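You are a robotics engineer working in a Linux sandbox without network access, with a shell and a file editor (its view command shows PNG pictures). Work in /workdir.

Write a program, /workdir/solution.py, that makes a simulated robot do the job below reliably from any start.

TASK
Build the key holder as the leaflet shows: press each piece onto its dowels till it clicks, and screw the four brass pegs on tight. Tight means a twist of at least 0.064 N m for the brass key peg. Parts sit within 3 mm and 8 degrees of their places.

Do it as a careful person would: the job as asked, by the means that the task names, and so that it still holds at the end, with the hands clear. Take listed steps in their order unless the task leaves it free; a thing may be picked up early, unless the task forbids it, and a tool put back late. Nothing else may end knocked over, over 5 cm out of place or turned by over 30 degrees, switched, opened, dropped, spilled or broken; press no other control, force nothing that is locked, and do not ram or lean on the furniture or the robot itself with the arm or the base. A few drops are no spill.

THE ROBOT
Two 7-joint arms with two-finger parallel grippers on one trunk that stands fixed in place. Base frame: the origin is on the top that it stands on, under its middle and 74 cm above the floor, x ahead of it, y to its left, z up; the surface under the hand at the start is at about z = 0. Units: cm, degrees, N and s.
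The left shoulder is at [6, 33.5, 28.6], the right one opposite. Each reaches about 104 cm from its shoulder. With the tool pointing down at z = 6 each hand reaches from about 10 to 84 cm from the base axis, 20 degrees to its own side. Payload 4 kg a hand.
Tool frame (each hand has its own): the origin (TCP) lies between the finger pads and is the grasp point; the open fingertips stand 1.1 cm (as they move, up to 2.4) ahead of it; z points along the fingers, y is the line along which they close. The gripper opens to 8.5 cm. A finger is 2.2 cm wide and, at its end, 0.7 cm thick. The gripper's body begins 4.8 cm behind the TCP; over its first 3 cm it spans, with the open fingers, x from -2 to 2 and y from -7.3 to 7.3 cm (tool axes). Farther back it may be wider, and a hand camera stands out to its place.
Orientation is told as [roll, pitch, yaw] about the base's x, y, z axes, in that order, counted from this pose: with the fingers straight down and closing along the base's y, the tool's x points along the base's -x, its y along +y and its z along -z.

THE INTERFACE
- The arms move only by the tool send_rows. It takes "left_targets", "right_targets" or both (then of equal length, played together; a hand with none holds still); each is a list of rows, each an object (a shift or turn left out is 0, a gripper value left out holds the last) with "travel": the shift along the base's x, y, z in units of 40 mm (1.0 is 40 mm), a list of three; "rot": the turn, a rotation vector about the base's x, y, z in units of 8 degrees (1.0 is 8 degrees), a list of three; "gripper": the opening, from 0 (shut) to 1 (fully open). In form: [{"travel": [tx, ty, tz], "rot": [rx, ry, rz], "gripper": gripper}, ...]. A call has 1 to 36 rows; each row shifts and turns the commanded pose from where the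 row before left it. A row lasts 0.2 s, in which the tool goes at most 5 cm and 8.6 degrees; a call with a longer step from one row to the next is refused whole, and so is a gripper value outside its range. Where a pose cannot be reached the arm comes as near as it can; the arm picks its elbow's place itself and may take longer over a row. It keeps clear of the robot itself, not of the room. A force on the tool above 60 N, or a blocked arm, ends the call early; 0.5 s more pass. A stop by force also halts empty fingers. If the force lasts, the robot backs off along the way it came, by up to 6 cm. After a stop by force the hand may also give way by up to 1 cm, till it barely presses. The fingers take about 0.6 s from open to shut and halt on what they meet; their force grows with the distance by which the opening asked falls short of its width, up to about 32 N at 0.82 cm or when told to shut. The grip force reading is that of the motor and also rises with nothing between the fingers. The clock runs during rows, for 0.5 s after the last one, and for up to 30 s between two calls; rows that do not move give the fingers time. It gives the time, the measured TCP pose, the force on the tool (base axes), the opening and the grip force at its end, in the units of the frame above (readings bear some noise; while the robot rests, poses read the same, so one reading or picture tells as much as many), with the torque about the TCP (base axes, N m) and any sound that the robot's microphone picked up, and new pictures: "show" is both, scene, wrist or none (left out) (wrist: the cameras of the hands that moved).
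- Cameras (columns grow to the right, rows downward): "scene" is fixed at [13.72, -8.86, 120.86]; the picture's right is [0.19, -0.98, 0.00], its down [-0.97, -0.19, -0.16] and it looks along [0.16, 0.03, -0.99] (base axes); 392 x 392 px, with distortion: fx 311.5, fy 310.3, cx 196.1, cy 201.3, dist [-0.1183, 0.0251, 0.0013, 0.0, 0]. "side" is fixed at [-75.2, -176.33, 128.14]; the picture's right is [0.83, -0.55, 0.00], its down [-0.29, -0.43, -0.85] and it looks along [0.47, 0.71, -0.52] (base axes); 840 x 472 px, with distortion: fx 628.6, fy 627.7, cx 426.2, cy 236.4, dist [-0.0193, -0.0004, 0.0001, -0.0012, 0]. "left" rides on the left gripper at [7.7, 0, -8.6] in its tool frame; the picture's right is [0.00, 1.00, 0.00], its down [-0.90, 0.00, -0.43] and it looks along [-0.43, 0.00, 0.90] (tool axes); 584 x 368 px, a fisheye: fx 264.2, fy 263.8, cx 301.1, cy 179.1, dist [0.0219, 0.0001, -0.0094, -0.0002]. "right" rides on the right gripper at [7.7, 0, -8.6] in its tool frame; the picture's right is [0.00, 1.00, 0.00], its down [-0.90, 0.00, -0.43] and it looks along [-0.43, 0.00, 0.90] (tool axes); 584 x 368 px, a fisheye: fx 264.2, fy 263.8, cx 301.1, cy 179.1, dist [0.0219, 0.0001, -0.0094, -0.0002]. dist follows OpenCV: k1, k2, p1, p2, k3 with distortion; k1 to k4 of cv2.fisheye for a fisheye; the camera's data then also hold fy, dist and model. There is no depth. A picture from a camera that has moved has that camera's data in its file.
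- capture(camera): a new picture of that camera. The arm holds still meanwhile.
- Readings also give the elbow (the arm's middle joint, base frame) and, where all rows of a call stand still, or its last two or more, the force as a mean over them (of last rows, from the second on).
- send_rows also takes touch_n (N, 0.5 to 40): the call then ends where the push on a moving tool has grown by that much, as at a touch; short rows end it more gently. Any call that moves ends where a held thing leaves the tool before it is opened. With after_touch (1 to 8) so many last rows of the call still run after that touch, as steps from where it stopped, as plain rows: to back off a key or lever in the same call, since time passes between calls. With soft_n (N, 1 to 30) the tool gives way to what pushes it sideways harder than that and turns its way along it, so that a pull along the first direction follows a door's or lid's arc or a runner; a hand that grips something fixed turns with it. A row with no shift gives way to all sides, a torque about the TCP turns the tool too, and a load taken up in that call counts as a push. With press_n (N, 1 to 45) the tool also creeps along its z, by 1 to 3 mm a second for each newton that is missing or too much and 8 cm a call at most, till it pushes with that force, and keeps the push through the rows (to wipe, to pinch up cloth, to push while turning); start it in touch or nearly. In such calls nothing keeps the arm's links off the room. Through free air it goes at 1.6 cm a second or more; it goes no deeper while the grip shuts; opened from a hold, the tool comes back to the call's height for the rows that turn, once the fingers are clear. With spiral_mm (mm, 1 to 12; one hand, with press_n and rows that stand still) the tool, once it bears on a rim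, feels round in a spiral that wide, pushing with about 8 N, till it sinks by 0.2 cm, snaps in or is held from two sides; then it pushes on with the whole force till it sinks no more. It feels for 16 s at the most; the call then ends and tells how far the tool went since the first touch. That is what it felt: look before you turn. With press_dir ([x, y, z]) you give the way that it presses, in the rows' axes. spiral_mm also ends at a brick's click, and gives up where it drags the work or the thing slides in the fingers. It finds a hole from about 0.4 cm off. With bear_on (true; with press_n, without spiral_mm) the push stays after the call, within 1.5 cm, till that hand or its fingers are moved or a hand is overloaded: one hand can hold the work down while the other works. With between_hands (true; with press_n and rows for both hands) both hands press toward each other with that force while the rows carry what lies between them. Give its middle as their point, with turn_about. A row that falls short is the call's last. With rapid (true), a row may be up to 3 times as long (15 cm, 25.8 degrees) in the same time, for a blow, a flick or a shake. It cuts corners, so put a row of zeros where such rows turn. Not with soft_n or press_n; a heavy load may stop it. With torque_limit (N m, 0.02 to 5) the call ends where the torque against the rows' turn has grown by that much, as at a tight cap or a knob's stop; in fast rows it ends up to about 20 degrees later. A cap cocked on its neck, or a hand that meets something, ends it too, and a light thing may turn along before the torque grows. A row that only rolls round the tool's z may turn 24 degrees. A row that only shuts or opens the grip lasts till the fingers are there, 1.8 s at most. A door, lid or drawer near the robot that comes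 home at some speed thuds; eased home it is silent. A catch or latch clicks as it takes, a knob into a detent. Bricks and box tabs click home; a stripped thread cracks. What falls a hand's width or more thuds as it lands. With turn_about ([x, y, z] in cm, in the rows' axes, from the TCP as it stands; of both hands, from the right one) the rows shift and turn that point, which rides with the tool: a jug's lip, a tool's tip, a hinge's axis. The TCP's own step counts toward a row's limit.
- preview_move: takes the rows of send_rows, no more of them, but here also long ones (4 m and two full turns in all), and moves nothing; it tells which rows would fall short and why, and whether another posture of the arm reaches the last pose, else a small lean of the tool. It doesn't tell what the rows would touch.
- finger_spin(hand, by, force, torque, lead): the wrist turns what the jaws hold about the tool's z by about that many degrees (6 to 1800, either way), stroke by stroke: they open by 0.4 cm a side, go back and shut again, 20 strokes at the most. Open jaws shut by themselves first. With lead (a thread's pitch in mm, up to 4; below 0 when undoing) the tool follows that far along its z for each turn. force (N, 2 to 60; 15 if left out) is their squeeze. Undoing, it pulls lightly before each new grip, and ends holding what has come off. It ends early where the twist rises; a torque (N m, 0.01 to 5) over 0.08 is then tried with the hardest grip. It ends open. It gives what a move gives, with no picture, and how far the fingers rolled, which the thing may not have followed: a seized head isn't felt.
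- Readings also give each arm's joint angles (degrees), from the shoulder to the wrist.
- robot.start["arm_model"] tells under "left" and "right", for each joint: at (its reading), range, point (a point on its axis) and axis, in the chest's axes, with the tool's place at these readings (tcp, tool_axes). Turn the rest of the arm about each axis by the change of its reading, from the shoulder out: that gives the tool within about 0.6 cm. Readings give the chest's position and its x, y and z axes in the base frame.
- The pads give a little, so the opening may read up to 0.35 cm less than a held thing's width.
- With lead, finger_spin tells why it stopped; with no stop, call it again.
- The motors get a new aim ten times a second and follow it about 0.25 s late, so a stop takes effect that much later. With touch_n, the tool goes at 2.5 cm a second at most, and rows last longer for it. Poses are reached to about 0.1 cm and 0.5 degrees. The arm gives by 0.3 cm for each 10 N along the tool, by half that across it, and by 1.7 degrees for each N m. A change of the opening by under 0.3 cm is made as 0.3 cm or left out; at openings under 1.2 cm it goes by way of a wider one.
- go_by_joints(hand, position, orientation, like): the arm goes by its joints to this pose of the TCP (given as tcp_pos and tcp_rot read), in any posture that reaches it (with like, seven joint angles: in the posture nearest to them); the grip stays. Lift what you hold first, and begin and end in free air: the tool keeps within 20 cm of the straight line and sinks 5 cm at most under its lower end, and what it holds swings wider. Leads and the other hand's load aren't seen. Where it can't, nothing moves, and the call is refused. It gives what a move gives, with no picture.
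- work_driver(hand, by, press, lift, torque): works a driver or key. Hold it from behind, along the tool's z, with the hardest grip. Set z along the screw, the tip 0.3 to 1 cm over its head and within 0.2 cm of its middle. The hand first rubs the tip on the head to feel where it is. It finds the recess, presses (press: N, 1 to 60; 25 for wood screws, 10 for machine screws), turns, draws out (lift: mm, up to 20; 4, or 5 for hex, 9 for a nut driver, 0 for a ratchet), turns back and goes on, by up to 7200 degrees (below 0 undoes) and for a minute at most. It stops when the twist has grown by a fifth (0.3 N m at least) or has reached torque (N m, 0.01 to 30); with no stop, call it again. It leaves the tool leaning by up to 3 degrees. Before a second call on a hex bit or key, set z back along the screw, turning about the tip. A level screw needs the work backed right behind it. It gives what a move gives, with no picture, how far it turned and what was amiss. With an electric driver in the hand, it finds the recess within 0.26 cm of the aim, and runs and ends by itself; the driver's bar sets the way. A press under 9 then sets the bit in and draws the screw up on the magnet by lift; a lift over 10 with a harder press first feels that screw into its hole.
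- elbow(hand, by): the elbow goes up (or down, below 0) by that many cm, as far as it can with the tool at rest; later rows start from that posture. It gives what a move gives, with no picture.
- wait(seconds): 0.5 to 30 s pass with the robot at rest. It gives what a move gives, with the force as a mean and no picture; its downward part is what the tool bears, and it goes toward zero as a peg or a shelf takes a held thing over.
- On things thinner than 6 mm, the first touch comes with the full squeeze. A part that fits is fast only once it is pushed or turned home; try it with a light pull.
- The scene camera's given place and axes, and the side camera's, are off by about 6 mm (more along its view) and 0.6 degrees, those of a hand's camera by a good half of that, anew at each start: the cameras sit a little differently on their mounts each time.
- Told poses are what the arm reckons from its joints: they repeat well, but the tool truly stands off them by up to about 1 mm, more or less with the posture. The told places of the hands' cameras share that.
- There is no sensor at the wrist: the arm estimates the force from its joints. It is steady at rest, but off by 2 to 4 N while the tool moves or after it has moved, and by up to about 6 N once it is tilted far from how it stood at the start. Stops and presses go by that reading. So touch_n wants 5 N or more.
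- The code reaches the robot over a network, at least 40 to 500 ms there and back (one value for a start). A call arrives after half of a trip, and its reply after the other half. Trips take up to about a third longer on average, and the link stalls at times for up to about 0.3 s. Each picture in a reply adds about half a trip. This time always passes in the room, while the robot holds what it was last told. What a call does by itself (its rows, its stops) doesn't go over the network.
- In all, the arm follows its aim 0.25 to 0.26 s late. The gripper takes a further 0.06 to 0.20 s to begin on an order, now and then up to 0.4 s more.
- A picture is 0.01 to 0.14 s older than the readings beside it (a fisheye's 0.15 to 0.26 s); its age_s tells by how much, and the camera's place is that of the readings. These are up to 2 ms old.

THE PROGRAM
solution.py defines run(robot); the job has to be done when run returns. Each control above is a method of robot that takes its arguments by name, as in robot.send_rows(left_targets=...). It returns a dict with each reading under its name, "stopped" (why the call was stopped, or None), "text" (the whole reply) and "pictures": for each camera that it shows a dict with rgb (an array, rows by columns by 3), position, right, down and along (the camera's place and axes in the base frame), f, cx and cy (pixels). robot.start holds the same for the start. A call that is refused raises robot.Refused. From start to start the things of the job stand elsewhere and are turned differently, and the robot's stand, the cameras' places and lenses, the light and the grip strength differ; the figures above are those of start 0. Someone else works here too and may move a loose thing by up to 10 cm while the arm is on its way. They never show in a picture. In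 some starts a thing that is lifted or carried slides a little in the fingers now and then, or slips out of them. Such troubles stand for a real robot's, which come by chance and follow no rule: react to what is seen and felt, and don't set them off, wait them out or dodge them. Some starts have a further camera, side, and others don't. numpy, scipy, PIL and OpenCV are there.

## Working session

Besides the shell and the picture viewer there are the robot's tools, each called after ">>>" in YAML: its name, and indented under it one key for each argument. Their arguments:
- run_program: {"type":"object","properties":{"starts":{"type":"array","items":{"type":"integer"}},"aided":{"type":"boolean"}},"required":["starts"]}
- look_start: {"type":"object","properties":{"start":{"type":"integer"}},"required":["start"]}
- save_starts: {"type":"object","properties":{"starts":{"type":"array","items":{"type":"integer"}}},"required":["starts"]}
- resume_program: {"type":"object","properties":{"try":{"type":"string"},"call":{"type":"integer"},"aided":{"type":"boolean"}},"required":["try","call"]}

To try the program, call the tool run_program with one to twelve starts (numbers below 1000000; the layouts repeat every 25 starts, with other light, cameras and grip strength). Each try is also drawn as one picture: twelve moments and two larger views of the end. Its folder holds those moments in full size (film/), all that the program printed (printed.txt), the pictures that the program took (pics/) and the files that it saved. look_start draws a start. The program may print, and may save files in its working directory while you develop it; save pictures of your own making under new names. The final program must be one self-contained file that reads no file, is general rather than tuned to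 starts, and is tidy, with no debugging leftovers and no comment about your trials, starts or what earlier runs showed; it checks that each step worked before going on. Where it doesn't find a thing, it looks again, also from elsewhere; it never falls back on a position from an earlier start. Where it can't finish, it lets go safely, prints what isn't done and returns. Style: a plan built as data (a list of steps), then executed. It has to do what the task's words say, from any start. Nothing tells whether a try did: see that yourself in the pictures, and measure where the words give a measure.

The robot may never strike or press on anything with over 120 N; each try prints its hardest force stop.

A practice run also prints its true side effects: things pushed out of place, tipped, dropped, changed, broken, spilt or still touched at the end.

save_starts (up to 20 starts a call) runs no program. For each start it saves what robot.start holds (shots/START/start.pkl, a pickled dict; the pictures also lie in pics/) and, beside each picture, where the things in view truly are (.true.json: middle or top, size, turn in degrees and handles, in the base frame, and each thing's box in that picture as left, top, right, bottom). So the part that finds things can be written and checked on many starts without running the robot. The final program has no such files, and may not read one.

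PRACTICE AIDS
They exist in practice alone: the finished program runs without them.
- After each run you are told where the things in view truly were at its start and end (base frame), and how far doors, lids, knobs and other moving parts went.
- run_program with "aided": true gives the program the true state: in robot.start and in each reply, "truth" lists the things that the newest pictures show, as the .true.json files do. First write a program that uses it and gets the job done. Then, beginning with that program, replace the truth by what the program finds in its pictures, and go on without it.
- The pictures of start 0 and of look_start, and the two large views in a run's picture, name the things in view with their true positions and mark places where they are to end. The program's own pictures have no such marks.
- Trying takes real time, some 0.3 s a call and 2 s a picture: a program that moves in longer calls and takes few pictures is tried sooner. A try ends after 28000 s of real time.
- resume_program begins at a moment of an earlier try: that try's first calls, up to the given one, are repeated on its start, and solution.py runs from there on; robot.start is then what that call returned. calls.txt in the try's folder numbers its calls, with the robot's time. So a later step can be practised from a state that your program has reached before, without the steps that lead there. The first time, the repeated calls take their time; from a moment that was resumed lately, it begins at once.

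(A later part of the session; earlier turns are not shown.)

```bash
cd /workdir; cat src/c_view.py src/d_hand.py src/e_room.py
```

```text
# ---------------------------------------------------------------------------------------------
# Pictures, and fitting shapes to them
# ---------------------------------------------------------------------------------------------

def sample(image, pixels):
    flat = pixels.reshape(len(pixels), -1, 2).astype(np.float32)
    values = cv2.remap(image, flat[..., 0], flat[..., 1], cv2.INTER_LINEAR, borderMode=cv2.BORDER_REPLICATE)
    return values.reshape(pixels.shape[:-1] + image.shape[2:])


class View:
    """A camera's picture; mount is the correction of the camera's told pose."""
    DIRECTIONS = 12
    ANGLES = np.linspace(0, 1.5, 600)

    def __init__(self, picture, mount=np.eye(4)):
        left, _, right = np.linalg.svd(np.array([picture[k] for k in ("right", "down", "along")], float).T)
        self.picture = picture
        self.told = shift(*picture["position"])
        self.told[:3, :3] = left @ right
        self.pose = self.told @ mount
        self.focal = np.array([picture["f"], picture["fy"]])
        self.centre = np.array([picture["cx"], picture["cy"]])
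        lens = np.array(picture["dist"], float)
        radii, lens = (self.ANGLES, lens[:4]) if picture["model"] == "fisheye" else (np.tan(self.ANGLES), lens[[0, 1, 4]])
        self.radii = np.maximum.accumulate(radii * np.polyval([*lens[::-1], 1.0], radii ** 2))
        self.image = cv2.GaussianBlur(np.asarray(picture["rgb"], np.float32), (0, 0), 0.6)
        self.pixels = np.dstack(np.indices(self.image.shape[:2])[::-1]).astype(np.float32)
        self.free = np.linalg.norm((self.pixels - self.centre) / self.focal, axis=2) < 1.1
        self.free[:3] = self.free[-3:] = self.free[:, :3] = self.free[:, -3:] = False

    @property
    def eye(self):
        return self.pose[:3, 3]

    def from_above(self, point, scale, reach):
        """What a camera in this place would show round a point if it looked straight down, at this scale."""
        half = math.ceil(reach * scale)
        rows, columns = (np.indices((2 * half + 1,) * 2) - half) / scale
        pixels = self.project(point + np.dstack([columns, -rows, 0 * rows]))
        x, y, z = (self.eye - point) * scale
        image = sample(cv2.GaussianBlur(self.image, (0, 0), 0.2 * self.scale(point) / scale), pixels)
        view = View({"rgb": image, "position": self.eye, "right": (1, 0, 0), "down": (0, -1, 0), "along": -UP,
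                     "f": z, "fy": z, "cx": half + x, "cy": half - y, "model": "pinhole", "dist": np.zeros(5)})
        view.free, view.source = self.shows(pixels), pixels
        return view

    def project(self, points):
        local = (points - self.eye) @ self.pose[:3, :3]
        aside = np.hypot(local[..., 0], local[..., 1]) + 1e-9
        radius = np.interp(np.arctan2(aside, local[..., 2]), self.ANGLES, self.radii)
        return local[..., :2] * (radius / aside)[..., None] * self.focal + self.centre

    def rays(self, pixels):
        """The directions of these pixels in the camera's frame."""
        flat = (pixels - self.centre) / self.focal
        angle = np.interp(np.linalg.norm(flat, axis=-1, keepdims=True), self.radii, self.ANGLES)
        return np.concatenate([unit(flat) * np.sin(angle), np.cos(angle)], axis=-1)

    @cached_property
    def all_rays(self):
        return self.rays(self.pixels).astype(np.float32)

    def on_level(self, pixels, z):
        """Where the rays of these pixels meet the level z."""
        rays = self.rays(pixels) @ self.pose[:3, :3].T
        return self.eye + rays * (z - self.eye[2]) / np.minimum(rays[..., 2:], -0.05)

    def scale(self, point):
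        """Pixels to the cm at this point."""
        return self.focal[0] / np.linalg.norm(point - self.eye)

    def hidden_by(self, corners, margin=0.0):
        """The pixels whose rays meet the convex body with these corners, grown by the margin."""
        corners = apply(inverse(self.pose), corners)
        middle = corners.mean(axis=0)
        radius = np.linalg.norm(corners - middle, axis=1).max() + 2 * margin
        pixels = self.all_rays @ middle > (math.sqrt(middle @ middle - radius ** 2) if middle @ middle > radius ** 2 else -math.inf)
        planes = Hull(corners).planes.astype(np.float32)
        slopes = planes[:, :3] @ self.all_rays[pixels].T + 1e-12
        depths = (margin - planes[:, 3:]) / slopes
        pixels[pixels] = np.where(slopes < 0, depths, 0).max(axis=0) < np.where(slopes > 0, depths, 1e6).min(axis=0)
        return pixels

    def silhouette(self, solid, pose):
        """The pixels that a solid in this pose takes up."""
        mask = np.zeros(self.free.shape, np.uint8)
        rings = np.round(self.project(apply(pose, solid.skin)) * 8).astype(np.int32)
        for ring in rings:
            cv2.fillPoly(mask, [ring], 1, shift=3)
        return mask > 0

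    def shows(self, pixels, mask=None):
        cells = np.clip(np.round(pixels).astype(int), 0, np.array(self.free.shape[::-1]) - 1)
        return (self.free if mask is None else mask)[cells[..., 1], cells[..., 0]]

    @cached_property
    def edges(self):
        """For each direction, how clearly an edge with that normal runs through each pixel."""
        logs = np.log(self.image + 25)
        gx, gy = (cv2.Sobel(logs, cv2.CV_32F, *d, scale=1 / 8) for d in ((1, 0), (0, 1)))
        xx, xy, yy = (cv2.GaussianBlur((a * b).mean(axis=2), (0, 0), 0.8) for a, b in ((gx, gx), (gx, gy), (gy, gy)))
        strength = np.sqrt(np.hypot(xx - yy, 2 * xy))
        strength = strength ** 2 / (strength ** 2 + 0.02 ** 2)
        normal = 0.5 * np.arctan2(2 * xy, xx - yy)
        return np.array([strength * np.cos(normal - k * math.pi / self.DIRECTIONS) ** 8
                         for k in range(self.DIRECTIONS)], np.float32)

    @cached_property
    def tints(self):
        """Each pixel's lightness, redness and yellowness, as logarithms against the grey table top."""
        red, green, blue = np.moveaxis(np.log(self.image + 10), 2, 0)
        tints = np.dstack([(red + green + blue) / 3, red - green, green - blue])
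        tone = np.array([math.log(135), 0, 0], np.float32)
        for width in ((0.7, 0.2, 0.2), (0.35, 0.07, 0.07), (0.3, 0.05, 0.05)):
            grey = (np.abs(tints - tone) < width).all(axis=2) & self.free
            if grey.sum() > 500:
                tone = np.median(tints[grey], axis=0)
        return tints - tone


def visible_edges(view, bodies, blockers=(), depth=True):
    """Points, directions and lengths of the edges that the camera sees of (solid, pose) bodies."""
    found = []
    for solid, pose in bodies:
        edges = solid.edges
        sight = unit(apply(inverse(pose), view.eye) - edges[:, :3])
        first, second = (sight * edges[:, 6:9]).sum(axis=1), (sight * edges[:, 9:12]).sum(axis=1)
        bend = (edges[:, 6:9] * edges[:, 9:12]).sum(axis=1)
        wide = np.minimum(first, second) * view.scale(pose[:3, 3]) > 2.5
        keep = (first * second < 0) | (wide & ((bend < 0.75) | (bend > 0.9999)) & (solid not in (DOWEL, STUD)))
        keep &= np.abs((sight * edges[:, 3:6]).sum(axis=1)) < 0.93
        edges, sight = edges[keep], sight[keep]
        if depth and solid not in (DOWEL, STUD, BOARD):
            start = edges[:, :3] + 0.08 * unit(edges[:, 6:9] + edges[:, 9:12])
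            path = start[:, None] + sight[:, None] * np.arange(0.2, 3.5, 0.25)[:, None]
            edges = edges[~solid.contains(path).any(axis=1)]
        found.append(np.c_[apply(pose, edges[:, :3]), edges[:, 3:6] @ pose[:3, :3].T, edges[:, 12]])
    found = np.concatenate(found)
    sight = unit(view.eye - found[:, :3])
    for solid, pose in blockers:
        near = np.linalg.norm(found[:, :3] - pose[:3, 3], axis=1) < np.linalg.norm(solid.size) / 2 + 6
        path = found[near, None, :3] + sight[near, None] * np.arange(0.4, 7, 0.3)[:, None]
        near[near] = solid.contains(apply(inverse(pose), path)).any(axis=1)
        found, sight = found[~near], sight[~near]
    return found[:, :3], found[:, 3:6], found[:, 6]


def image_normals(view, points, directions):
    pixels = view.project(points)
    along = unit(view.project(points + 0.01 * directions) - pixels)
    return pixels, np.c_[-along[:, 1], along[:, 0]]


def best_shift(view, bodies, reach, weights=1.0):
    """The shift in pixels at which the edges of the bodies match the picture best, and how well."""
    points, directions, lengths = visible_edges(view, bodies, depth=False)
    pixels, normals = image_normals(view, points, directions)
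    shown = np.flatnonzero(view.shows(pixels))
    if len(shown) < max(8, 0.3 * len(points)):
        return np.zeros(2), 0.0
    shown = shown[::max(1, len(shown) // 90)]
    bins = np.round(np.arctan2(normals[shown, 1], normals[shown, 0]) * View.DIRECTIONS / math.pi).astype(int)
    steps = np.arange(-reach, reach + 1)
    cells = np.round(pixels[shown]).astype(int)
    columns = np.clip(cells[:, 0, None] + steps, 0, view.free.shape[1] - 1)
    rows = np.clip(cells[:, 1, None] + steps, 0, view.free.shape[0] - 1)
    values = view.edges[bins[:, None, None] % View.DIRECTIONS, rows[:, :, None], columns[:, None, :]]
    scores = weights * np.tensordot(lengths[shown] / lengths[shown].sum(), values, 1)
    row, column = np.unravel_index(scores.argmax(), scores.shape)
    return steps[[column, row]].astype(float), float(scores[row, column])


def shifted_in_picture(view, pose, pixels):
    """The pose moved on its level so that its origin moves by these pixels."""
    origin = pose[:3, 3]
    return shift(*(view.on_level(view.project(origin) + pixels, origin[2]) - origin)) @ pose


@dataclass
class Fit:
    pose: np.ndarray
    support: float          # the share of the expected edges that the picture bears out
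    seen: float             # the share of them that lies in the picture's free part
    spread: np.ndarray      # covariance of the step for nudged()


def refine(view, bodies, pose, slack, axes=np.eye(3), blockers=(), windows=(2.5, 2.0, 1.5, 1.0, 1.0, 0.8)):
    """Moves a group of bodies, given in the frame pose, onto the picture's edges.

    slack says how far the pose may be off, as a step for nudged() in these axes.
    """
    slack = np.maximum(np.array(slack, float), 1e-4)
    start, total = pose, np.zeros(6)
    offsets = np.arange(-6, 6.1, 0.5)
    local = None
    for count, window in enumerate(windows):
        if count in (0, 2):
            points, directions, lengths = visible_edges(view, [(s, pose @ p) for s, p in bodies], blockers)
            shown = view.shows(view.project(points))
            if shown.sum() < 8:
                return Fit(pose, 0.0, 0.0, np.diag(slack ** 2))
            seen = lengths[shown].sum() / lengths.sum()
            local, axial, lengths = apply(inverse(pose), points[shown]), directions[shown] @ pose[:3, :3], lengths[shown]
        points = apply(pose, local)
        pixels, normals = image_normals(view, points, axial @ pose[:3, :3].T)
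        along = np.c_[normals[:, 1], -normals[:, 0]]
        probes = (pixels[:, None, None] + normals[:, None, None] * offsets[:, None, None]
                  + along[:, None, None] * np.array([-1.0, 0, 1.0])[:, None])
        colours = sample(view.image, probes).mean(axis=2)
        light = (colours + 10) ** 1.6
        slope = np.sqrt(((light[:, 2:] - light[:, :-2]) ** 2).mean(axis=2))
        contrast = np.sqrt(((colours[:, 2:] - colours[:, :-2]) ** 2).mean(axis=2)) / (colours[:, 1:-1].mean(axis=2) + 25)
        clarity = contrast / (contrast + 0.035)
        peaks = (slope[:, 1:-1] >= slope[:, :-2]) & (slope[:, 1:-1] > slope[:, 2:])
        at = (peaks * clarity[:, 1:-1] ** 2 * np.exp(-0.5 * (offsets[2:-2] / window) ** 2)).argmax(axis=1) + 1
        index = np.arange(len(at))
        before, peak, after = (slope[index, at + k] for k in (-1, 0, 1))
        miss = offsets[at + 1] + np.clip(0.25 * (before - after) / np.minimum(before - 2 * peak + after, -1e-6), -0.3, 0.3)
        clear = clarity[index, at] * peaks[index, at - 1]
        pull = np.stack([((view.project(points + 0.01 * axis) - pixels) * normals).sum(axis=1) / 0.01
                         for axis in axes.T], axis=1)
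        jacobian = np.c_[pull, np.cross((points - pose[:3, 3]) @ axes, pull) * math.pi / 180]
        worth = clear ** 2 * np.minimum(1.0, lengths * view.scale(pose[:3, 3]) / 6) / 0.4 ** 2
        step = np.zeros(6)
        for _ in range(4):
            weights = worth / (1 + ((miss - jacobian @ step) / (0.6 * window)) ** 2) ** 2
            information = (jacobian.T * weights) @ jacobian + np.diag(slack ** -2)
            step = np.linalg.solve(information, (jacobian.T * weights) @ miss - total / slack ** 2)
        total += step
        pose = nudged(start, total, axes)
    sharp = contrast[index, at] - np.percentile(contrast, 40, axis=1)
    agree = np.clip((sharp - 0.008) / 0.02, 0, 1) * np.exp(-0.5 * ((miss - jacobian @ step) / 0.9) ** 2)
    return Fit(pose, float(np.average(agree, weights=lengths)), float(seen), np.linalg.inv(information))


# ---------------------------------------------------------------------------------------------
# The arms
# ---------------------------------------------------------------------------------------------

CRUISE = 6.3                        # a height that clears the parts and the finished board


class Setback(Exception):
    """Something did not go as meant; the step can be tried anew."""


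class Impasse(Exception):
    """The job cannot be finished."""


class NoWay(Setback):
    """There is no free way to a pose; the hand has not moved."""


def line(start, goal, step=3.0, swing=8.0):
    """The poses on the straight way from start to goal."""
    change = difference(goal, start)
    count = max(1, math.ceil(np.linalg.norm(change[:3]) / step), math.ceil(np.linalg.norm(change[3:]) / swing))
    return [nudged(start, change * (k + 1) / count) for k in range(count)]


def rows_through(start, poses):
    steps = [difference(pose, before) for before, pose in zip([start, *poses], poses)]
    return [{"travel": (step[:3] / 4).tolist(), "rot": (step[3:] / 8).tolist()} for step in steps]


class Link:
    """The robot and its latest readings."""

    def __init__(self, robot):
        self.robot = robot
        self.reading = robot.start
        self.clicks = 0

    def call(self, control, **arguments):
        try:
            reply = getattr(self.robot, control)(**arguments)
        except self.robot.Refused as refusal:
            raise Setback(f"{control} was refused: {refusal}") from refusal
        if "left_tcp_pos" in reply:
            self.reading = reply
        self.clicks += any(sound in str(reply.get("heard")) for sound in ("snap", "click"))
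        return reply


class Hand:
    """One arm. It moves in polar coordinates round its shoulder, in which no joint winds up."""
    UPPER_ARM, FOREARM, WRIST = 42.1, 31.4, 31.0
    SWIVELS = circle(1, corners=72)[:37]
    OPEN = 8.5

    def __init__(self, link, name):
        self.link, self.name = link, name
        self.side = 1 if name == "left" else -1
        x, y, _ = link.reading["arm_model"][name]["point"][0]
        self.shoulder = np.array(link.reading["chest position"]) + (x, y, 0)
        self.mount = np.eye(4)      # the correction of the camera's told pose
        self.board = None           # the board's pose as this arm reckons it
        self.holding = None
        self.held = None            # the held part's pose in the tool frame

    def read(self, what):
        return self.link.reading[f"{self.name}_{what}"]

    @property
    def pose(self):
        pose = shift(*self.read("tcp_pos"))
        pose[:3, :3] = Rotation.from_euler("xyz", self.read("tcp_rot"), degrees=True).as_matrix()
        return pose @ DOWN

    @property
    def width(self):
        return self.read("width")

    def polar(self, pose):
        """Bearing, radius, height, the tool's twist from the bearing, and its lean."""
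        offset = pose[:3, 3] - self.shoulder
        bearing = heading(offset)
        local = turn(z=-bearing) @ pose
        lean = unit(np.array([local[1, 2], -local[0, 2], 0])) * angle_between(-UP, local[:3, 2])
        twist = self.side * heading(-(turn(*-lean) @ local)[:3, 0]) % 360
        return np.array([bearing, math.hypot(*offset[:2]), pose[2, 3], twist, lean[0], lean[1]])

    def from_polar(self, bearing, radius, z, twist, lean_x=0.0, lean_y=0.0):
        return (shift(*self.shoulder[:2], z) @ turn(z=bearing) @ shift(radius)
                @ turn(lean_x, lean_y) @ turn(z=self.side * twist) @ DOWN)

    def present_polar(self):
        place = self.polar(self.pose)
        expected = 180 - self.read("joint angles")[6]
        place[3] = expected + wrap(place[3] - expected)
        return place

    def arc(self, start, goal):
        """The places on the way between two places in polar coordinates."""
        probes = [self.from_polar(*place) for place in np.linspace(start, goal, 7)]
        steps = np.array([difference(b, a) for a, b in zip(probes, probes[1:])])
        longest = max(np.linalg.norm(steps[:, :3], axis=1).max() / 4.0, np.linalg.norm(steps[:, 3:], axis=1).max() / 8.0)
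        return np.linspace(start, goal, math.ceil(6 * longest) + 1)

    def ways(self, ends, free):
        """Ways between two places in polar coordinates on which all places are free, the shortest first."""
        stops = np.r_[ends, ends + (0, 0, 8, 0, 0, 0),
                      grid(self.side * np.arange(-80, 81, 20), (33, 45, 57), (9, 21), np.unique([*ends[:, 3], 180]), [0], [0])]
        bearing, radius, z, twist, *lean = np.moveaxis(stops[:, None] - stops, 2, 0)
        travel = np.linalg.norm([np.radians(bearing) * (stops[:, None, 1] + stops[:, 1]) / 2, radius, z], axis=0)
        lengths = 12 + travel + np.linalg.norm([bearing + self.side * twist, *lean], axis=0) / 3

        @lru_cache(maxsize=None)
        def passable(a, b):
            return all(map(free, self.arc(stops[a], stops[b])[::-1 if b == 1 else 1]))

        for _ in range(300):
            onward, legs = dijkstra(lengths.T, indices=1, return_predecessors=True)[1], []
            if onward[0] < 0:
                return
            while not legs or legs[-1][1] != 1:
                last = legs[-1][1] if legs else 0
                legs.append((last, onward[last]))
            blocked = next((leg for leg in legs if not passable(*leg)), None)
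            if blocked is None:
                yield np.concatenate([self.arc(stops[a], stops[b]) for a, b in legs])
            lengths[blocked or legs[-1]] = math.inf
            if blocked and not free(stops[blocked[1]]):
                lengths[:, blocked[1]] = math.inf

    def posture(self, pose, leeway=0):
        """About where the elbow will be and how far the arm will be rolled, or None if the pose is out of reach.

        The arm is taken to keep its joints' angles small. Poses at which the shoulder or the wrist
        would come near to flipping count as out of reach; leeway lets them come nearer.
        """
        reach = apply(pose, (0, 0, -self.WRIST)) - self.shoulder
        span = np.linalg.norm(reach)
        if not 25.3 < span < 72.4:
            return None
        ahead = (span ** 2 + self.UPPER_ARM ** 2 - self.FOREARM ** 2) / (2 * span)
        rise = 90 - angle_between(reach, UP)
        elbows = apply(turn(z=heading(reach)) @ turn(y=-rise), np.c_[np.full(len(self.SWIVELS), ahead),
                                                                    math.sqrt(self.UPPER_ARM ** 2 - ahead ** 2) * self.SWIVELS])
        limbs = unit(np.array(np.broadcast_arrays(UP, elbows, reach - elbows, pose[:3, 2])))
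        hinges = np.array(np.broadcast_arrays((0, 1, 0), *unit(np.cross(limbs[:-1], limbs[1:])), -pose[:3, 1]))
        bends, rolls = (np.degrees(np.arccos(np.clip((axes[:-1] * axes[1:]).sum(axis=2), -1, 1))) for axes in (limbs, hinges))
        best = ((bends ** 2).sum(axis=0) + (rolls ** 2).sum(axis=0)).argmin()
        if bends[0].min() < 10 - leeway / 2 or (rolls[1:, best] > (100 + leeway, 100 + leeway, 168 + leeway / 2)).any():
            return None
        if not min(22, 5 + angle_between(pose[:3, 2], -UP)) - leeway / 2 < bends[2, best] < 110:
            return None
        return self.shoulder + elbows[best], rolls[1:, best]

    def spine(self, pose):
        """Points along the arm when the tool is in this pose."""
        wrist, posture = apply(pose, (0, 0, -self.WRIST)), self.posture(pose, 10)
        joints = [self.shoulder, posture[0] if posture else wrist, wrist, pose[:3, 3]]
        return np.concatenate([np.linspace(a, b, 5)[1:] for a, b in zip(joints, joints[1:])])

    def can_follow(self, poses):
        poses = poses[(len(poses) - 1) % 3::3][:36]
        reply = self.link.call("preview_move", **{f"{self.name}_targets": rows_through(self.pose, poses)})
        return "every row is in reach" in reply["text"]

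    def play(self, rows, **options):
        """Plays rows until they end or are stopped, and gives the last reply."""
        for first in range(0, len(rows), 36):
            reply = self.link.call("send_rows", **{f"{self.name}_targets": rows[first:first + 36]}, **options)
            if self.holding:
                self.holding.pose = self.pose @ self.held
                if self.width < 0.5 or "left the tool" in (reply["stopped"] or ""):
                    raise Setback(f"the {self.holding.kind.name} slipped out of the fingers")
            if reply["stopped"]:
                break
        return reply

    def follow(self, poses, opening=None, rest=0, **options):
        rows = rows_through(self.pose, poses) + [{}] * rest
        if opening is not None:
            rows[0] = {**rows[0], "gripper": min(1.0, opening / self.OPEN)}
        return self.play(rows, **options)

    def move(self, goal, step=3.0, swing=8.0, **options):
        return self.follow(line(self.pose, goal, step, swing), **options)

    def settle(self, goal, gap=0.04, angle=0.25):
        """Goes to a pose close by and takes out what the joints' friction leaves."""
        for _ in range(4):
            miss = difference(goal, self.pose)
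            if np.linalg.norm(miss[:3]) < gap and np.linalg.norm(miss[3:]) < angle:
                break
            self.move(goal, 1.0, 4.0, rest=1)

    def grip(self, opening):
        self.play([{"gripper": min(1.0, opening / self.OPEN)}, {}])

    def release(self, margin):
        self.holding = None
        self.grip(self.width + margin)

    def shape(self, width):
        """Points on the hand and on what it holds, in the tool frame."""
        load = [apply(self.held, self.holding.kind.solid.edges[:, :3])] if self.holding else []
        return np.concatenate([hand_shape(width), *load])

    def over(self, pose):
        """The pose straight above this one in which the hand and its load are at cruising height, at any opening."""
        return shift(z=max(0, CRUISE - apply(pose, self.shape(1))[:, 2].min())) @ pose

    def rise(self):
        goal = self.over(self.pose)
        if goal[2, 3] > self.pose[2, 3] + 0.3:
            self.move(goal, 2.0, rest=1)

    def body(self):
        """The corners of the arm's foot, upper arm and forearm, and of the pieces of its wrist and gripper."""
        pose, elbow = self.pose, np.array(self.read("elbow"))
        return [drum(4.9, 0, self.shoulder[2], *self.shoulder[:2]), limb(6.5, self.shoulder, elbow),
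                limb(6.0, elbow, apply(pose, (0, 0, -self.WRIST))),
                *(apply(pose, piece) for piece in WRIST_PIECES + gripper_pieces(self.width))]


# ---------------------------------------------------------------------------------------------
# Finding the big things by their colours. A colour is a tint of View.tints and its tolerance.
# ---------------------------------------------------------------------------------------------

GREY = ((0, 0, 0), (0.45, 0.07, 0.07))
WOOD = ((0.25, 0.19, 0.36), (0.35, 0.08, 0.14))
PAPER = ((0.6, 0.04, 0.05), (0.4, 0.1, 0.12))

LEAFLET_SIZE, LEAFLET_LEAN, LEAFLET_DEPTH = (42.0, 29.7), 64.0, 20.0


def likeness(tints, colour):
    return 1 / (1 + (((tints - colour[0]) / colour[1]) ** 2).sum(axis=-1) ** 3)


def along_outline(outline, margin, count):
    """Points spread along a convex outline, this far outside of it."""
    sides = np.roll(outline, -1, axis=0) - outline
    shares = (np.arange(count) + 0.5) / count
    return np.concatenate([corner + shares[:, None] * side + margin * unit(side[::-1] * (1, -1))
                           for corner, side in zip(outline, sides)])


def raised(points, z=0.0):
    return np.c_[points, np.full(len(points), z)]


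def match_colour(views, colour, inside, outside, frame, places, steps):
    """The pose at which the inside points have the colour and the others have not, and how clearly.

    places are the x, y and turn in the frame to begin with, and steps their spacing.
    """
    maps = [np.dstack([view.free * likeness(view.tints, colour), view.free]).astype(np.float32) for view in views]
    points = np.r_[inside, outside]
    weights = np.r_[np.full(len(inside), 1 / len(inside)), np.full(len(outside), -1 / len(outside))]

    def scores(batch):
        flat = (points[:, 0] + 1j * points[:, 1]) * np.exp(1j * np.radians(batch[:, 2:])) + batch[:, :1] + 1j * batch[:, 1:2]
        world = apply(frame, np.dstack([flat.real, flat.imag, np.broadcast_to(points[:, 2], flat.shape)]))
        seen = sum(sample(image, view.project(world)) for view, image in zip(views, maps))
        return (seen[..., 0] + 0.003) / (seen[..., 1] + 0.01) @ weights

    steps = np.array(steps, float)
    for keep in (12, 6, 3, 1, 1):
        values = np.concatenate([scores(batch) for batch in np.array_split(places, len(places) // 2000 + 1)])
        best = places[np.argsort(-values)[:keep]]
        steps /= 2
        places = (best[:, None] + grid(*[[-2, -1, 0, 1, 2] if step else [0] for step in steps]) * steps).reshape(-1, 3)
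    x, y, angle = best[0]
    return frame @ shift(x, y) @ turn(z=angle), values.max()


def find_board(views, near=None):
    inside = raised(np.r_[along_outline(BOARD.outline, -0.7, 6), along_outline(BOARD.outline, -2.5, 4)], BOARD_TOP)
    outside = raised(np.r_[along_outline(BOARD.outline, 0.7, 6), along_outline(BOARD.outline, 2.5, 4)], BOARD_TOP)
    if near is None:
        return match_colour(views, WOOD, inside, outside, np.eye(4), grid(range(6, 70, 4), range(-48, 49, 4), range(0, 360, 15)), (4, 4, 15))
    return match_colour(views, WOOD, inside, outside, near, grid(range(-4, 5, 2), range(-4, 5, 2), range(-8, 9, 4)), (2, 2, 4))


def find_leaflet(views, board):
    """The pose of the middle of the leaflet's lower edge; it stands facing the board."""
    face = rectangle(*LEAFLET_SIZE, 0, LEAFLET_SIZE[1] / 2)
    inside, outside = (apply(turn(x=LEAFLET_LEAN), raised(np.r_[along_outline(face, 0.6 * side, 8), along_outline(face, 1.8 * side, 5)]))
                       for side in (-1, 1))
    return match_colour(views, PAPER, inside, outside, board, grid(range(-45, 46, 3), range(21, 52, 2), range(-24, 25, 6)), (3, 2, 6))


def find_table(views, board):
    """The lower and upper corner of the table top in the board's frame."""
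    xs, ys = np.arange(-90, 90.1, 1.0), np.arange(-60, 75.1, 1.0)
    world = apply(board, raised(grid(xs, ys)))
    votes = []
    for view in views:
        pixels = view.project(world)
        tints = sample(view.tints, pixels.reshape(len(xs), len(ys), 2))
        coloured = np.linalg.norm(tints[..., 1:], axis=2) > 0.25
        votes.append(view.shows(pixels).reshape(coloured.shape) * (likeness(tints, GREY) - coloured))
    votes = np.sign(np.round(np.sum(votes, axis=0)))

    def end(places, profile, side):
        beyond = side * places > 20
        return (places[beyond][::side])[np.cumsum(profile[beyond][::side] + 0.01).argmax()]

    low, high = np.array([-50, -20]), np.array([50, 40])
    for _ in range(2):
        across = votes[:, (ys > low[1]) & (ys < high[1])].mean(axis=1)
        along = votes[(xs > low[0]) & (xs < high[0])].mean(axis=0)
        low, high = (np.array([end(xs, across, side), end(ys, along, side)]) for side in (-1, 1))
    return low, high
```

```bash
cd /workdir; cat src/ee_parts.py; sed -n 1,200p src/f_bench.py
```

```text
# ---------------------------------------------------------------------------------------------
# Finding the parts
# ---------------------------------------------------------------------------------------------

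SURE = 0.45
WIDE = (3.5, 2.5, 2.0, 1.5, 1.0, 0.8)
FAINT = (MORTAR, SIEVE)             # their colour is nearly the table's


@dataclass(eq=False)
class Part:
    kind: Kind
    pose: np.ndarray
    score: float = 1.0
    step: Step = None               # where it has been fitted
    fallen: bool = False            # whether it may be any way up

    @property
    def corners(self):
        return apply(self.pose, self.kind.solid.corners)

    @property
    def place(self):
        """Its pose without its tilt."""
        return shift(*self.pose[:3, 3]) @ turn(z=heading(self.pose[:3, 0]))

    @property
    def upright(self):
        return self.settled.pose[2, 2] > 0.9

    @property
    def settled(self):
        """The part as it would rest on the table, on the side that is most nearly down."""
        axis = np.abs(self.pose[2, :3]).argmax()
        pose = levelled(self.pose, np.eye(3)[axis] * np.sign(self.pose[2, axis]))
        return Part(self.kind, shift(z=-apply(pose, self.kind.solid.corners)[:, 2].min()) @ pose)

    @property
    def askew(self):
        """Whether it lies on something or leans against it."""
        miss = difference(self.pose, self.settled.pose)
        return abs(miss[2]) > 0.4 or np.linalg.norm(miss[3:]) > 5

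    def overlaps(self, other):
        return any(b.kind.solid.contains(apply(inverse(b.pose) @ a.pose, 0.7 * a.kind.solid.skin)).any()
                   for a, b in ((self, other), (other, self)))


def surest(parts):
    return max(parts, key=lambda part: part.score)


def colour_of(kind, slack=1.0, fallen=False):
    tints = np.array([kind.tint, fallen and kind.bare or kind.tint])
    spread = 0.07 + 0.25 * math.hypot(*kind.tint[1:])
    return tints.mean(axis=0), slack * (1.3 if fallen else 1) * np.array([0.65, spread, spread]) + np.ptp(tints, axis=0) / 2


def grown(mask, pixels):
    return cv2.dilate(mask.astype(np.uint8), cv2.getStructuringElement(cv2.MORPH_ELLIPSE, (2 * pixels + 1,) * 2)) > 0


def stands_out(tints):
    return (np.linalg.norm(tints[..., 1:], axis=-1) > 0.11) | (tints[..., 0] < -0.7)


def rate(view, kind, fit, mask, fallen=False):
    """The part that a match shows, and how sure that is: by its edges, by its colour, and by the bare table round it."""
    inside, colour = view.silhouette(kind.solid, fit.pose), colour_of(kind, fallen=fallen)
    margin = math.ceil(0.4 * view.scale(fit.pose[:3, 3]))
    around = view.tints[grown(inside, 2 * margin + 1) & ~grown(inside, margin + 1) & mask]
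    inside = view.tints[inside & view.free]
    runs_on = (stands_out(around) * likeness(around, colour)).sum() / (len(around) + 30)
    score = fit.support * min(1.0, fit.seen / 0.8) * likeness(inside.mean(axis=0), colour) * (1 - runs_on) if len(inside) else 0.0
    return Part(kind, fit.pose, score, fallen=fallen)


def fit_part(view, kind, place, reach, mask):
    """The best match of a loose part within reach of a place, in any way that it can rest.

    A bar is taken to lie about along the place's x.
    """
    scale = view.scale(place[:3, 3])
    step = min(12, 320 / (kind.solid.size.max() * scale))
    guesses = []
    for rest, period in kind.rests:
        for angle in step * np.arange(-4, 5) if kind in BARS else np.arange(0, period or 1, step):
            pose = shift(z=-place[2, 3]) @ place @ turn(z=angle) @ rest
            pixels, score = best_shift(view, [(kind.solid, pose)], math.ceil(reach * scale))
            guesses.append((score, shifted_in_picture(view, pose, pixels)))
    guesses.sort(key=lambda guess: -guess[0])
    fits = [refine(view, [(kind.solid, np.eye(4))], pose, (0.4, 0.4, 0, 0, 0, 6), windows=WIDE)
            for score, pose in guesses[:8] if score > max(0.12, 0.7 * guesses[0][0])]
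    return surest([Part(kind, place, 0.0), *(rate(view, kind, fit, mask) for fit in fits)])


def attitudes(kind, yaw):
    """Turns that between them bring a part into any attitude. The longest bars stay about level and near this yaw."""
    if kind in (ROOF, LEDGE):
        return [turn(z=yaw + by) @ turn(y=pitch) @ turn(x=roll) for by, pitch, roll in grid(range(-39, 40, 3), range(-12, 13, 4), range(0, 180, 30))]
    period = 0 if kind.round else kind.period
    tilts = [(0, 0), (180, 0)]
    for tilt in (15, 32, 60, 90, 120, 148, 165):
        count = max(1, round(period / (22.5 if tilt == 90 else 45)))
        tilts += [(tilt, roll) for roll in np.arange(count) * period / count]
    return [turn(z=yaw + by) @ turn(y=tilt) @ turn(z=roll) for tilt, roll in tilts for by in range(0, 360 if tilt % 180 else period or 1, 12)]


def landed(view, kind, pose, ground, slack):
    """The pose moved along the line of sight, by about the slack, so that the part touches the table or a hull of the ground."""
    points, ray = apply(pose, kind.surface), view.eye - pose[:3, 3]
    ground = [hull for hull, gap in zip(ground, gaps(points, ground, 4.0)) if gap < 4]

    def misfit(step):
        gap = min(clearance(points + step, ground), points[:, 2].min() + step[2])
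        return (gap / 0.15) ** 2 + (step[2] / slack) ** 2

    return shift(*min(np.linspace(-2, 3, 31)[:, None] * slack * ray / ray[2], key=misfit)) @ pose


def fit_fallen(view, kind, place, reach, mask, ground):
    """The best match of a part within reach of a place, where it may be any way up and lie on the ground's hulls."""
    bodies, scale = [(kind.solid, np.eye(4))], 5.0
    middle, pixels = np.r_[place[:2, 3], min(place[2, 3], 2.5)], math.ceil(reach * scale)
    small = view.from_above(middle, scale, reach + kind.solid.size.max() / 2 + 3)
    coloured = view.free * likeness(cv2.GaussianBlur(view.tints, (0, 0), 0.4 * view.scale(middle)), colour_of(kind, 1.25, True))
    weights = cv2.getRectSubPix(sample(0.2 + coloured.astype(np.float32), small.source), (2 * pixels + 1,) * 2, small.project(middle))
    guesses = []
    for attitude in attitudes(kind, heading(place[:3, 0])):
        moved, score = best_shift(small, [(kind.solid, shift(*middle) @ attitude)], pixels, weights)
        guesses.append((score, shift(*middle + (*moved * (1, -1) / scale, 0)) @ attitude))
    parts = []
    for _, pose in sorted(guesses, key=lambda guess: -guess[0])[:20]:
        pose = refine(small, bodies, landed(view, kind, pose, ground, 1.5), (0.6, 0.6, 0.8, 12, 12, 8), windows=(2.0, 1.5, 1.5, 1.0)).pose
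        parts.append(rate(view, kind, refine(view, bodies, pose, (0.3, 0.3, 0.6, 6, 6, 4), windows=WIDE), mask, True))
    free = surest(parts)
    fits = [refine(view, bodies, landed(view, kind, pose, ground, 0.6), (0.2, 0.2, 0, 0, 0, 4), windows=WIDE)
            for pose in (free.pose, shift(z=free.pose[2, 3] - free.settled.pose[2, 3]) @ free.settled.pose)]
    tilted, level = (rate(view, kind, fit, mask, True) for fit in fits)
    return replace(level if level.score > free.score - 0.07 else tilted if tilted.score > free.score - 0.15 else free, score=free.score)


def detect(view, kinds, mask):
    """The loose parts of these kinds that the picture may show within the mask."""
    smooth = cv2.GaussianBlur(view.tints, (0, 0), 1.5)
    grain = cv2.cornerMinEigenVal(np.ascontiguousarray(smooth[..., 0]), 21)
    plain = stands_out(smooth)
    found = []
    for kind in kinds:
        coloured = mask & (likeness(smooth, colour_of(kind, 1.25)) > 0.5)
        coloured &= (grain > 5e-4) & ~grown(np.linalg.norm(smooth[..., 1:], axis=2) > 0.2, 10) if kind in FAINT else plain
        for _ in range(3 if kind is PEG else 1):
            new = [part for patch in patches(coloured) for part in [fit_patch(view, kind, patch, mask)] if part and part.score > SURE]
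            found += new
            for part in new:
                coloured &= ~grown(view.silhouette(kind.solid, part.pose), 3)
    return found


def choose(sightings, known=()):
    """The surest sightings that together with the known parts make up no more than the kit."""
    chosen = list(known)
    for part in sorted(sightings, key=lambda part: -part.score - 0.008 * part.kind.solid.size.max()):
        wanted = sum(step.kind is part.kind for step in PLAN) - sum(other.kind is part.kind for other in chosen)
        if wanted > 0 and not any(part.overlaps(other) for other in chosen):
            chosen.append(part)
    return chosen


def patches(mask):
    mask = cv2.morphologyEx(mask.astype(np.uint8), cv2.MORPH_OPEN, np.ones((3, 3)))
    count, labels, stats, _ = cv2.connectedComponentsWithStats(cv2.morphologyEx(mask, cv2.MORPH_CLOSE, np.ones((7, 7))))
    return [np.argwhere(labels == label)[:, ::-1].astype(float) for label in range(1, count) if stats[label, 4] > 25]


def fit_patch(view, kind, pixels, mask):
    """The best match of a part with a patch of its colour."""
    points = view.on_level(pixels, min(kind.height, 3) * 0.7)[:, :2]
    (x, y), sides, angle = cv2.minAreaRect(points.astype(np.float32))
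    size = kind.solid.size.max()
    area = len(pixels) / view.scale(np.array([x, y, 0])) ** 2
    if not 0.45 * size < max(sides) < 1.6 * size + 6 or area < (0.4 if kind in FAINT else 0.2) * size * kind.solid.size.min():
        return None
    place = shift(x, y) @ turn(z=angle if sides[0] > sides[1] else angle + 90)
    return fit_part(view, kind, place, np.clip(1.2 + abs(max(sides) - size) / 2, 0, 4), mask)


def refit(view, part, axes):
    """The best match of a held part that may have slid or tipped between the fingers."""
    fits = []
    for tilt in (0, -6, 6, -14, 14):
        pose = nudged(part.pose, np.array([0, 0, 0, 0, tilt, 0]), axes)
        pixels, _ = best_shift(view, [(part.kind.solid, pose)], math.ceil(view.scale(pose[:3, 3])))
        fits.append(refine(view, [(part.kind.solid, np.eye(4))], shifted_in_picture(view, pose, pixels), (0.5, 0.2, 0.5, 1, 6, 2), axes,
                           windows=(4, 3, 2.5, 2, 1.5, 1, 0.8)))
    return max(fits, key=lambda fit: fit.support * fit.seen)


# ---------------------------------------------------------------------------------------------
# The bench: what stands on it, and the ways of the hands between these things
# ---------------------------------------------------------------------------------------------

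MAST = [drum(4.9, 0, 7), box((-8.5, 6.8), (-2.6, 2.6), (7, 11.5)), drum(2.6, 7, 45, -2)]


class Bench:
    def __init__(self, robot):
        self.link = Link(robot)
        self.hands = [Hand(self.link, "left"), Hand(self.link, "right")]
        self.board = None
        self.table = None           # its lower and upper corner in the board's frame
        self.furniture = {name: Hull(corners) for name, corners in enumerate(MAST)}
        self.walls = []
        self.parts = []
        self.lost = {}              # for each kind, the part that went missing last
        self.doubted = []           # sightings that a closer look did not bear out
        self.shunned = []           # the hands and poses of moves that went wrong

    def other(self, hand):
        return self.hands[hand is self.hands[0]]

    def look(self, hand=None):
        """A new picture of this hand's camera, or of the scene, without what the robot hides in it."""
        camera = hand.name if hand else "scene"
        view = View(self.link.call("capture", camera=camera)["pictures"][camera], hand.mount if hand else np.eye(4))
        for each in self.hands:
            for corners in each.body()[:2 if each is hand else None]:
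                view.free &= ~view.hidden_by(corners, 0.3 if hand else 1.5)
        for corners in gripper_pieces(hand.width) if hand else ():
            view.free &= ~view.hidden_by(apply(hand.pose, corners), 0.07)
        return view

    def bare_top(self, view, reach=52):
        """The mask of the table top within reach of the camera, without the furniture and the fitted parts."""
        points = view.on_level(view.pixels, 0)
        flat = apply(inverse(self.board), points)[..., :2]
        within = ((flat > self.table[0] + 1) & (flat < self.table[1] - 1)).all(axis=2)
        mask = view.free & within & (np.linalg.norm(points - view.eye, axis=2) < reach)
        for body in [*self.furniture.values(), *(part for part in self.parts if part.step)]:
            mask &= ~view.hidden_by(body.corners, 0.2)
        return mask

    def lose(self, part):
        self.parts.remove(part)
        self.lost[part.kind] = part

    def blank(self, view, kind):
        """Takes the known parts of this kind out of the picture."""
        for part in self.parts:
            if part.kind is kind:
                view.free &= ~view.hidden_by(part.corners)

    def loose(self, kind):
        return [part for part in self.parts if part.kind is kind and not part.step]

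    def landmarks(self):
        """The board, the fitted parts and the bare pins, in the board's frame."""
        fitted = [part for part in self.parts if part.step]
        pins = [pin for step in PLAN if not any(part.step is step for part in fitted) for pin in step.pins]
        return [(BOARD, np.eye(4)), *pins, *((part.kind.solid, part.step.seat) for part in fitted)]

    @cached_property
    def pins(self):
        return [Hull(apply(self.board @ pose, pin.corners)) for step in PLAN for pin, pose in step.pins]

    def ground(self):
        """What a fallen part may lie on."""
        return [*self.furniture.values(), *self.pins, *(Hull(part.corners) for part in self.parts)]

    def obstacles(self, hand, but=None, parked=False):
        """What this hand has to keep clear of; parked takes the other arm as out of the way."""
        other = self.other(hand)
        arm = other.body()
        bodies = [hand.body()[0], *([arm[0], limb(8.5, other.shoulder, other.shoulder + 15 * UP)] if parked else arm)]
        bodies += [part.corners for part in self.parts if part not in (but, hand.holding)]
        return [*self.furniture.values(), *self.walls, *map(Hull, bodies)]

    def strain(self, hand, pose):
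        """How awkward a pose is for the arm, or infinite if it is out of reach."""
        posture = hand.posture(pose)
        bearing, _, _, twist, *lean = hand.polar(pose)
        if posture is None or abs(twist - 180) > 168:
            return math.inf
        elbow, rolls = posture
        wrist = apply(pose, (0, 0, -hand.WRIST))
        span = math.dist(wrist, hand.shoulder)
        strain = ((rolls / (65, 80, 105)) ** 4).sum() + ((twist - 180) / 125) ** 4
        strain += np.linalg.norm(lean) / 15 + max(0, 28 - span, 1.5 * (span - 68))
        strain += max(0, -hand.side * bearing - 60) / 8 + max(0, 32 - math.dist(wrist, self.other(hand).shoulder)) / 3
        if self.table is not None:
            places = apply(inverse(self.board), [elbow, wrist, *apply(pose, [(6, 0, -10), (0, 0, -6)])])[:, :2]
            beyond = np.maximum(self.table[0] - places, places - self.table[1]).max(axis=1)
            strain += max(0, (beyond + (9, 5, 4, 6)).max()) / 2
        return strain

    def route(self, hand, goal, width):
        """A free way to the goal: up, round the shoulder by way of as few stops as need be, and down."""
        points, hulls = hand.shape(width), self.obstacles(hand)
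        at_start, at_goal = (gaps(apply(pose, points), hulls) for pose in (hand.pose, goal))
        needed = np.minimum(1.0, np.minimum(at_start, np.maximum(at_goal, 0.2)) - 0.1)
        awkward = hand.posture(hand.pose, 10) is None

        def free(place):
            pose = hand.over(hand.from_polar(*place))
            in_reach = hand.posture(pose, 10) is not None or awkward and distance(pose, hand.pose) < 12
            return in_reach and (gaps(apply(pose, points), hulls) >= needed).all()

        ends = np.array([hand.present_polar(), hand.polar(goal)])
        if (at_goal >= needed).all():
            for places in islice(hand.ways(ends, free), 3):
                poses = [hand.pose, *(hand.over(hand.from_polar(*place)) for place in places), goal]
                way = [pose for a, b in zip(poses, poses[1:]) for pose in line(a, b, 4.5, 8.4)]
                if hand.can_follow(way):
                    return way
        return None

    def make_way(self, hand, points):
        """Takes an arm away from these points, if it is near them."""
        def nearness(pose):
            return (np.maximum(0, 30 - cdist(hand.spine(pose), points).min(axis=1)) ** 2).mean()

        now = nearness(hand.pose)
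        if now > 5:
            poses = [hand.from_polar(hand.side * bearing, radius, 15, twist)
                     for bearing, radius, twist in grid(range(-45, 76, 15), (30, 45, 60), (180, 260))]
            poses = [pose for pose in self.easiest(hand, poses) if nearness(pose) < now - 4]
            for pose in sorted(poses, key=lambda pose: nearness(pose) + 2 * self.strain(hand, pose) + distance(pose, hand.pose) / 15)[:4]:
                with suppress(NoWay):
                    return self.travel(hand, pose)

    def go(self, hand, goal, opening=None):
        """Takes a hand to the goal, after the other one has made way."""
        if not self.other(hand).holding:
            places = np.linspace(hand.present_polar(), hand.polar(goal), 8)
            self.make_way(self.other(hand), np.concatenate([hand.spine(hand.from_polar(*place)) for place in places]))
        self.travel(hand, goal, opening)

    def travel(self, hand, goal, opening=None):
        way = self.route(hand, goal, opening or hand.width)
        if way is None:
            raise NoWay(f"the {hand.name} hand finds no free way")
        stopped = hand.follow(way, opening, rest=2)["stopped"]
        if stopped or np.linalg.norm(difference(goal, hand.pose)[:3]) > 1:
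            raise Setback(f"the {hand.name} hand did not get there: {stopped or 'it fell short'}")

    def easiest(self, hand, poses, room=1.5):
        """Those of the poses that the open hand can take, the easiest first."""
        hulls, points = self.obstacles(hand, parked=True), hand_shape(hand.OPEN)
        rated = sorted((self.strain(hand, pose), index) for index, pose in enumerate(poses))
        return (poses[index] for strain, index in rated
                if strain < math.inf and clearance(apply(poses[index], points), hulls) >= room)

    def look_from(self, hand, poses):
        """A picture from the easiest of these poses that the hand can get to."""
        for pose in islice(self.easiest(hand, poses), 4):
            try:
                self.go(hand, pose, hand.OPEN)
                return self.look(hand)
            except Setback as setback:
                print(f"Looking from elsewhere: {setback}.")
        return None

    def above(self, hand, point, z, twists):
        bearing, radius = hand.polar(shift(*point) @ DOWN)[:2]
        return [hand.from_polar(bearing, np.clip(radius, 17 + 0.85 * z, 62), z, twist) for twist in twists]


def get_bearings(bench):
    """Finds the board, the table and the leaflet, and corrects the places of the hands' cameras."""
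    views = []
    for bearing in (None, 0, 25):
        for hand in bench.hands if bearing is not None else ():
            start = hand.present_polar()
            near = (start[0], 35, 19, start[3], 0, 0)
            places = np.r_[hand.arc(start, near), hand.arc(near, (hand.side * bearing, *near[1:]))]
            hand.follow([hand.from_polar(*place) for place in places], hand.OPEN, rest=2)
        views += [bench.look(), *map(bench.look, bench.hands)]
        bench.board, clarity = find_board(views)
        if clarity > 0.6:
            break
    if clarity < 0.45:
        raise Impasse("the board is not to be seen")
    note_surroundings(bench, views)
    for hand in bench.hands:
        views += calibrate(bench, hand)
    bench.board = nudged(bench.board, difference(bench.hands[0].board, bench.board) / 2)
    note_surroundings(bench, views)
    bench.furniture.update({("board", index): Hull(apply(bench.board, corners)) for index, corners in enumerate([BOARD.corners, *BATTENS])})


def note_surroundings(bench, views):
    """Takes note of the table top and the leaflet. There may be walls beside and behind the table."""
    (left, front), (right, back) = bench.table = find_table(views, bench.board)
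    depth = (front - 80, back + 40)
    sides = [((left - 40, left - 4), depth), ((right + 4, right + 40), depth), ((left, right), (back + 4, back + 40))]
    bench.walls = [Hull(apply(bench.board, box(xs, ys, (0, 100)))) for xs, ys in sides]
```

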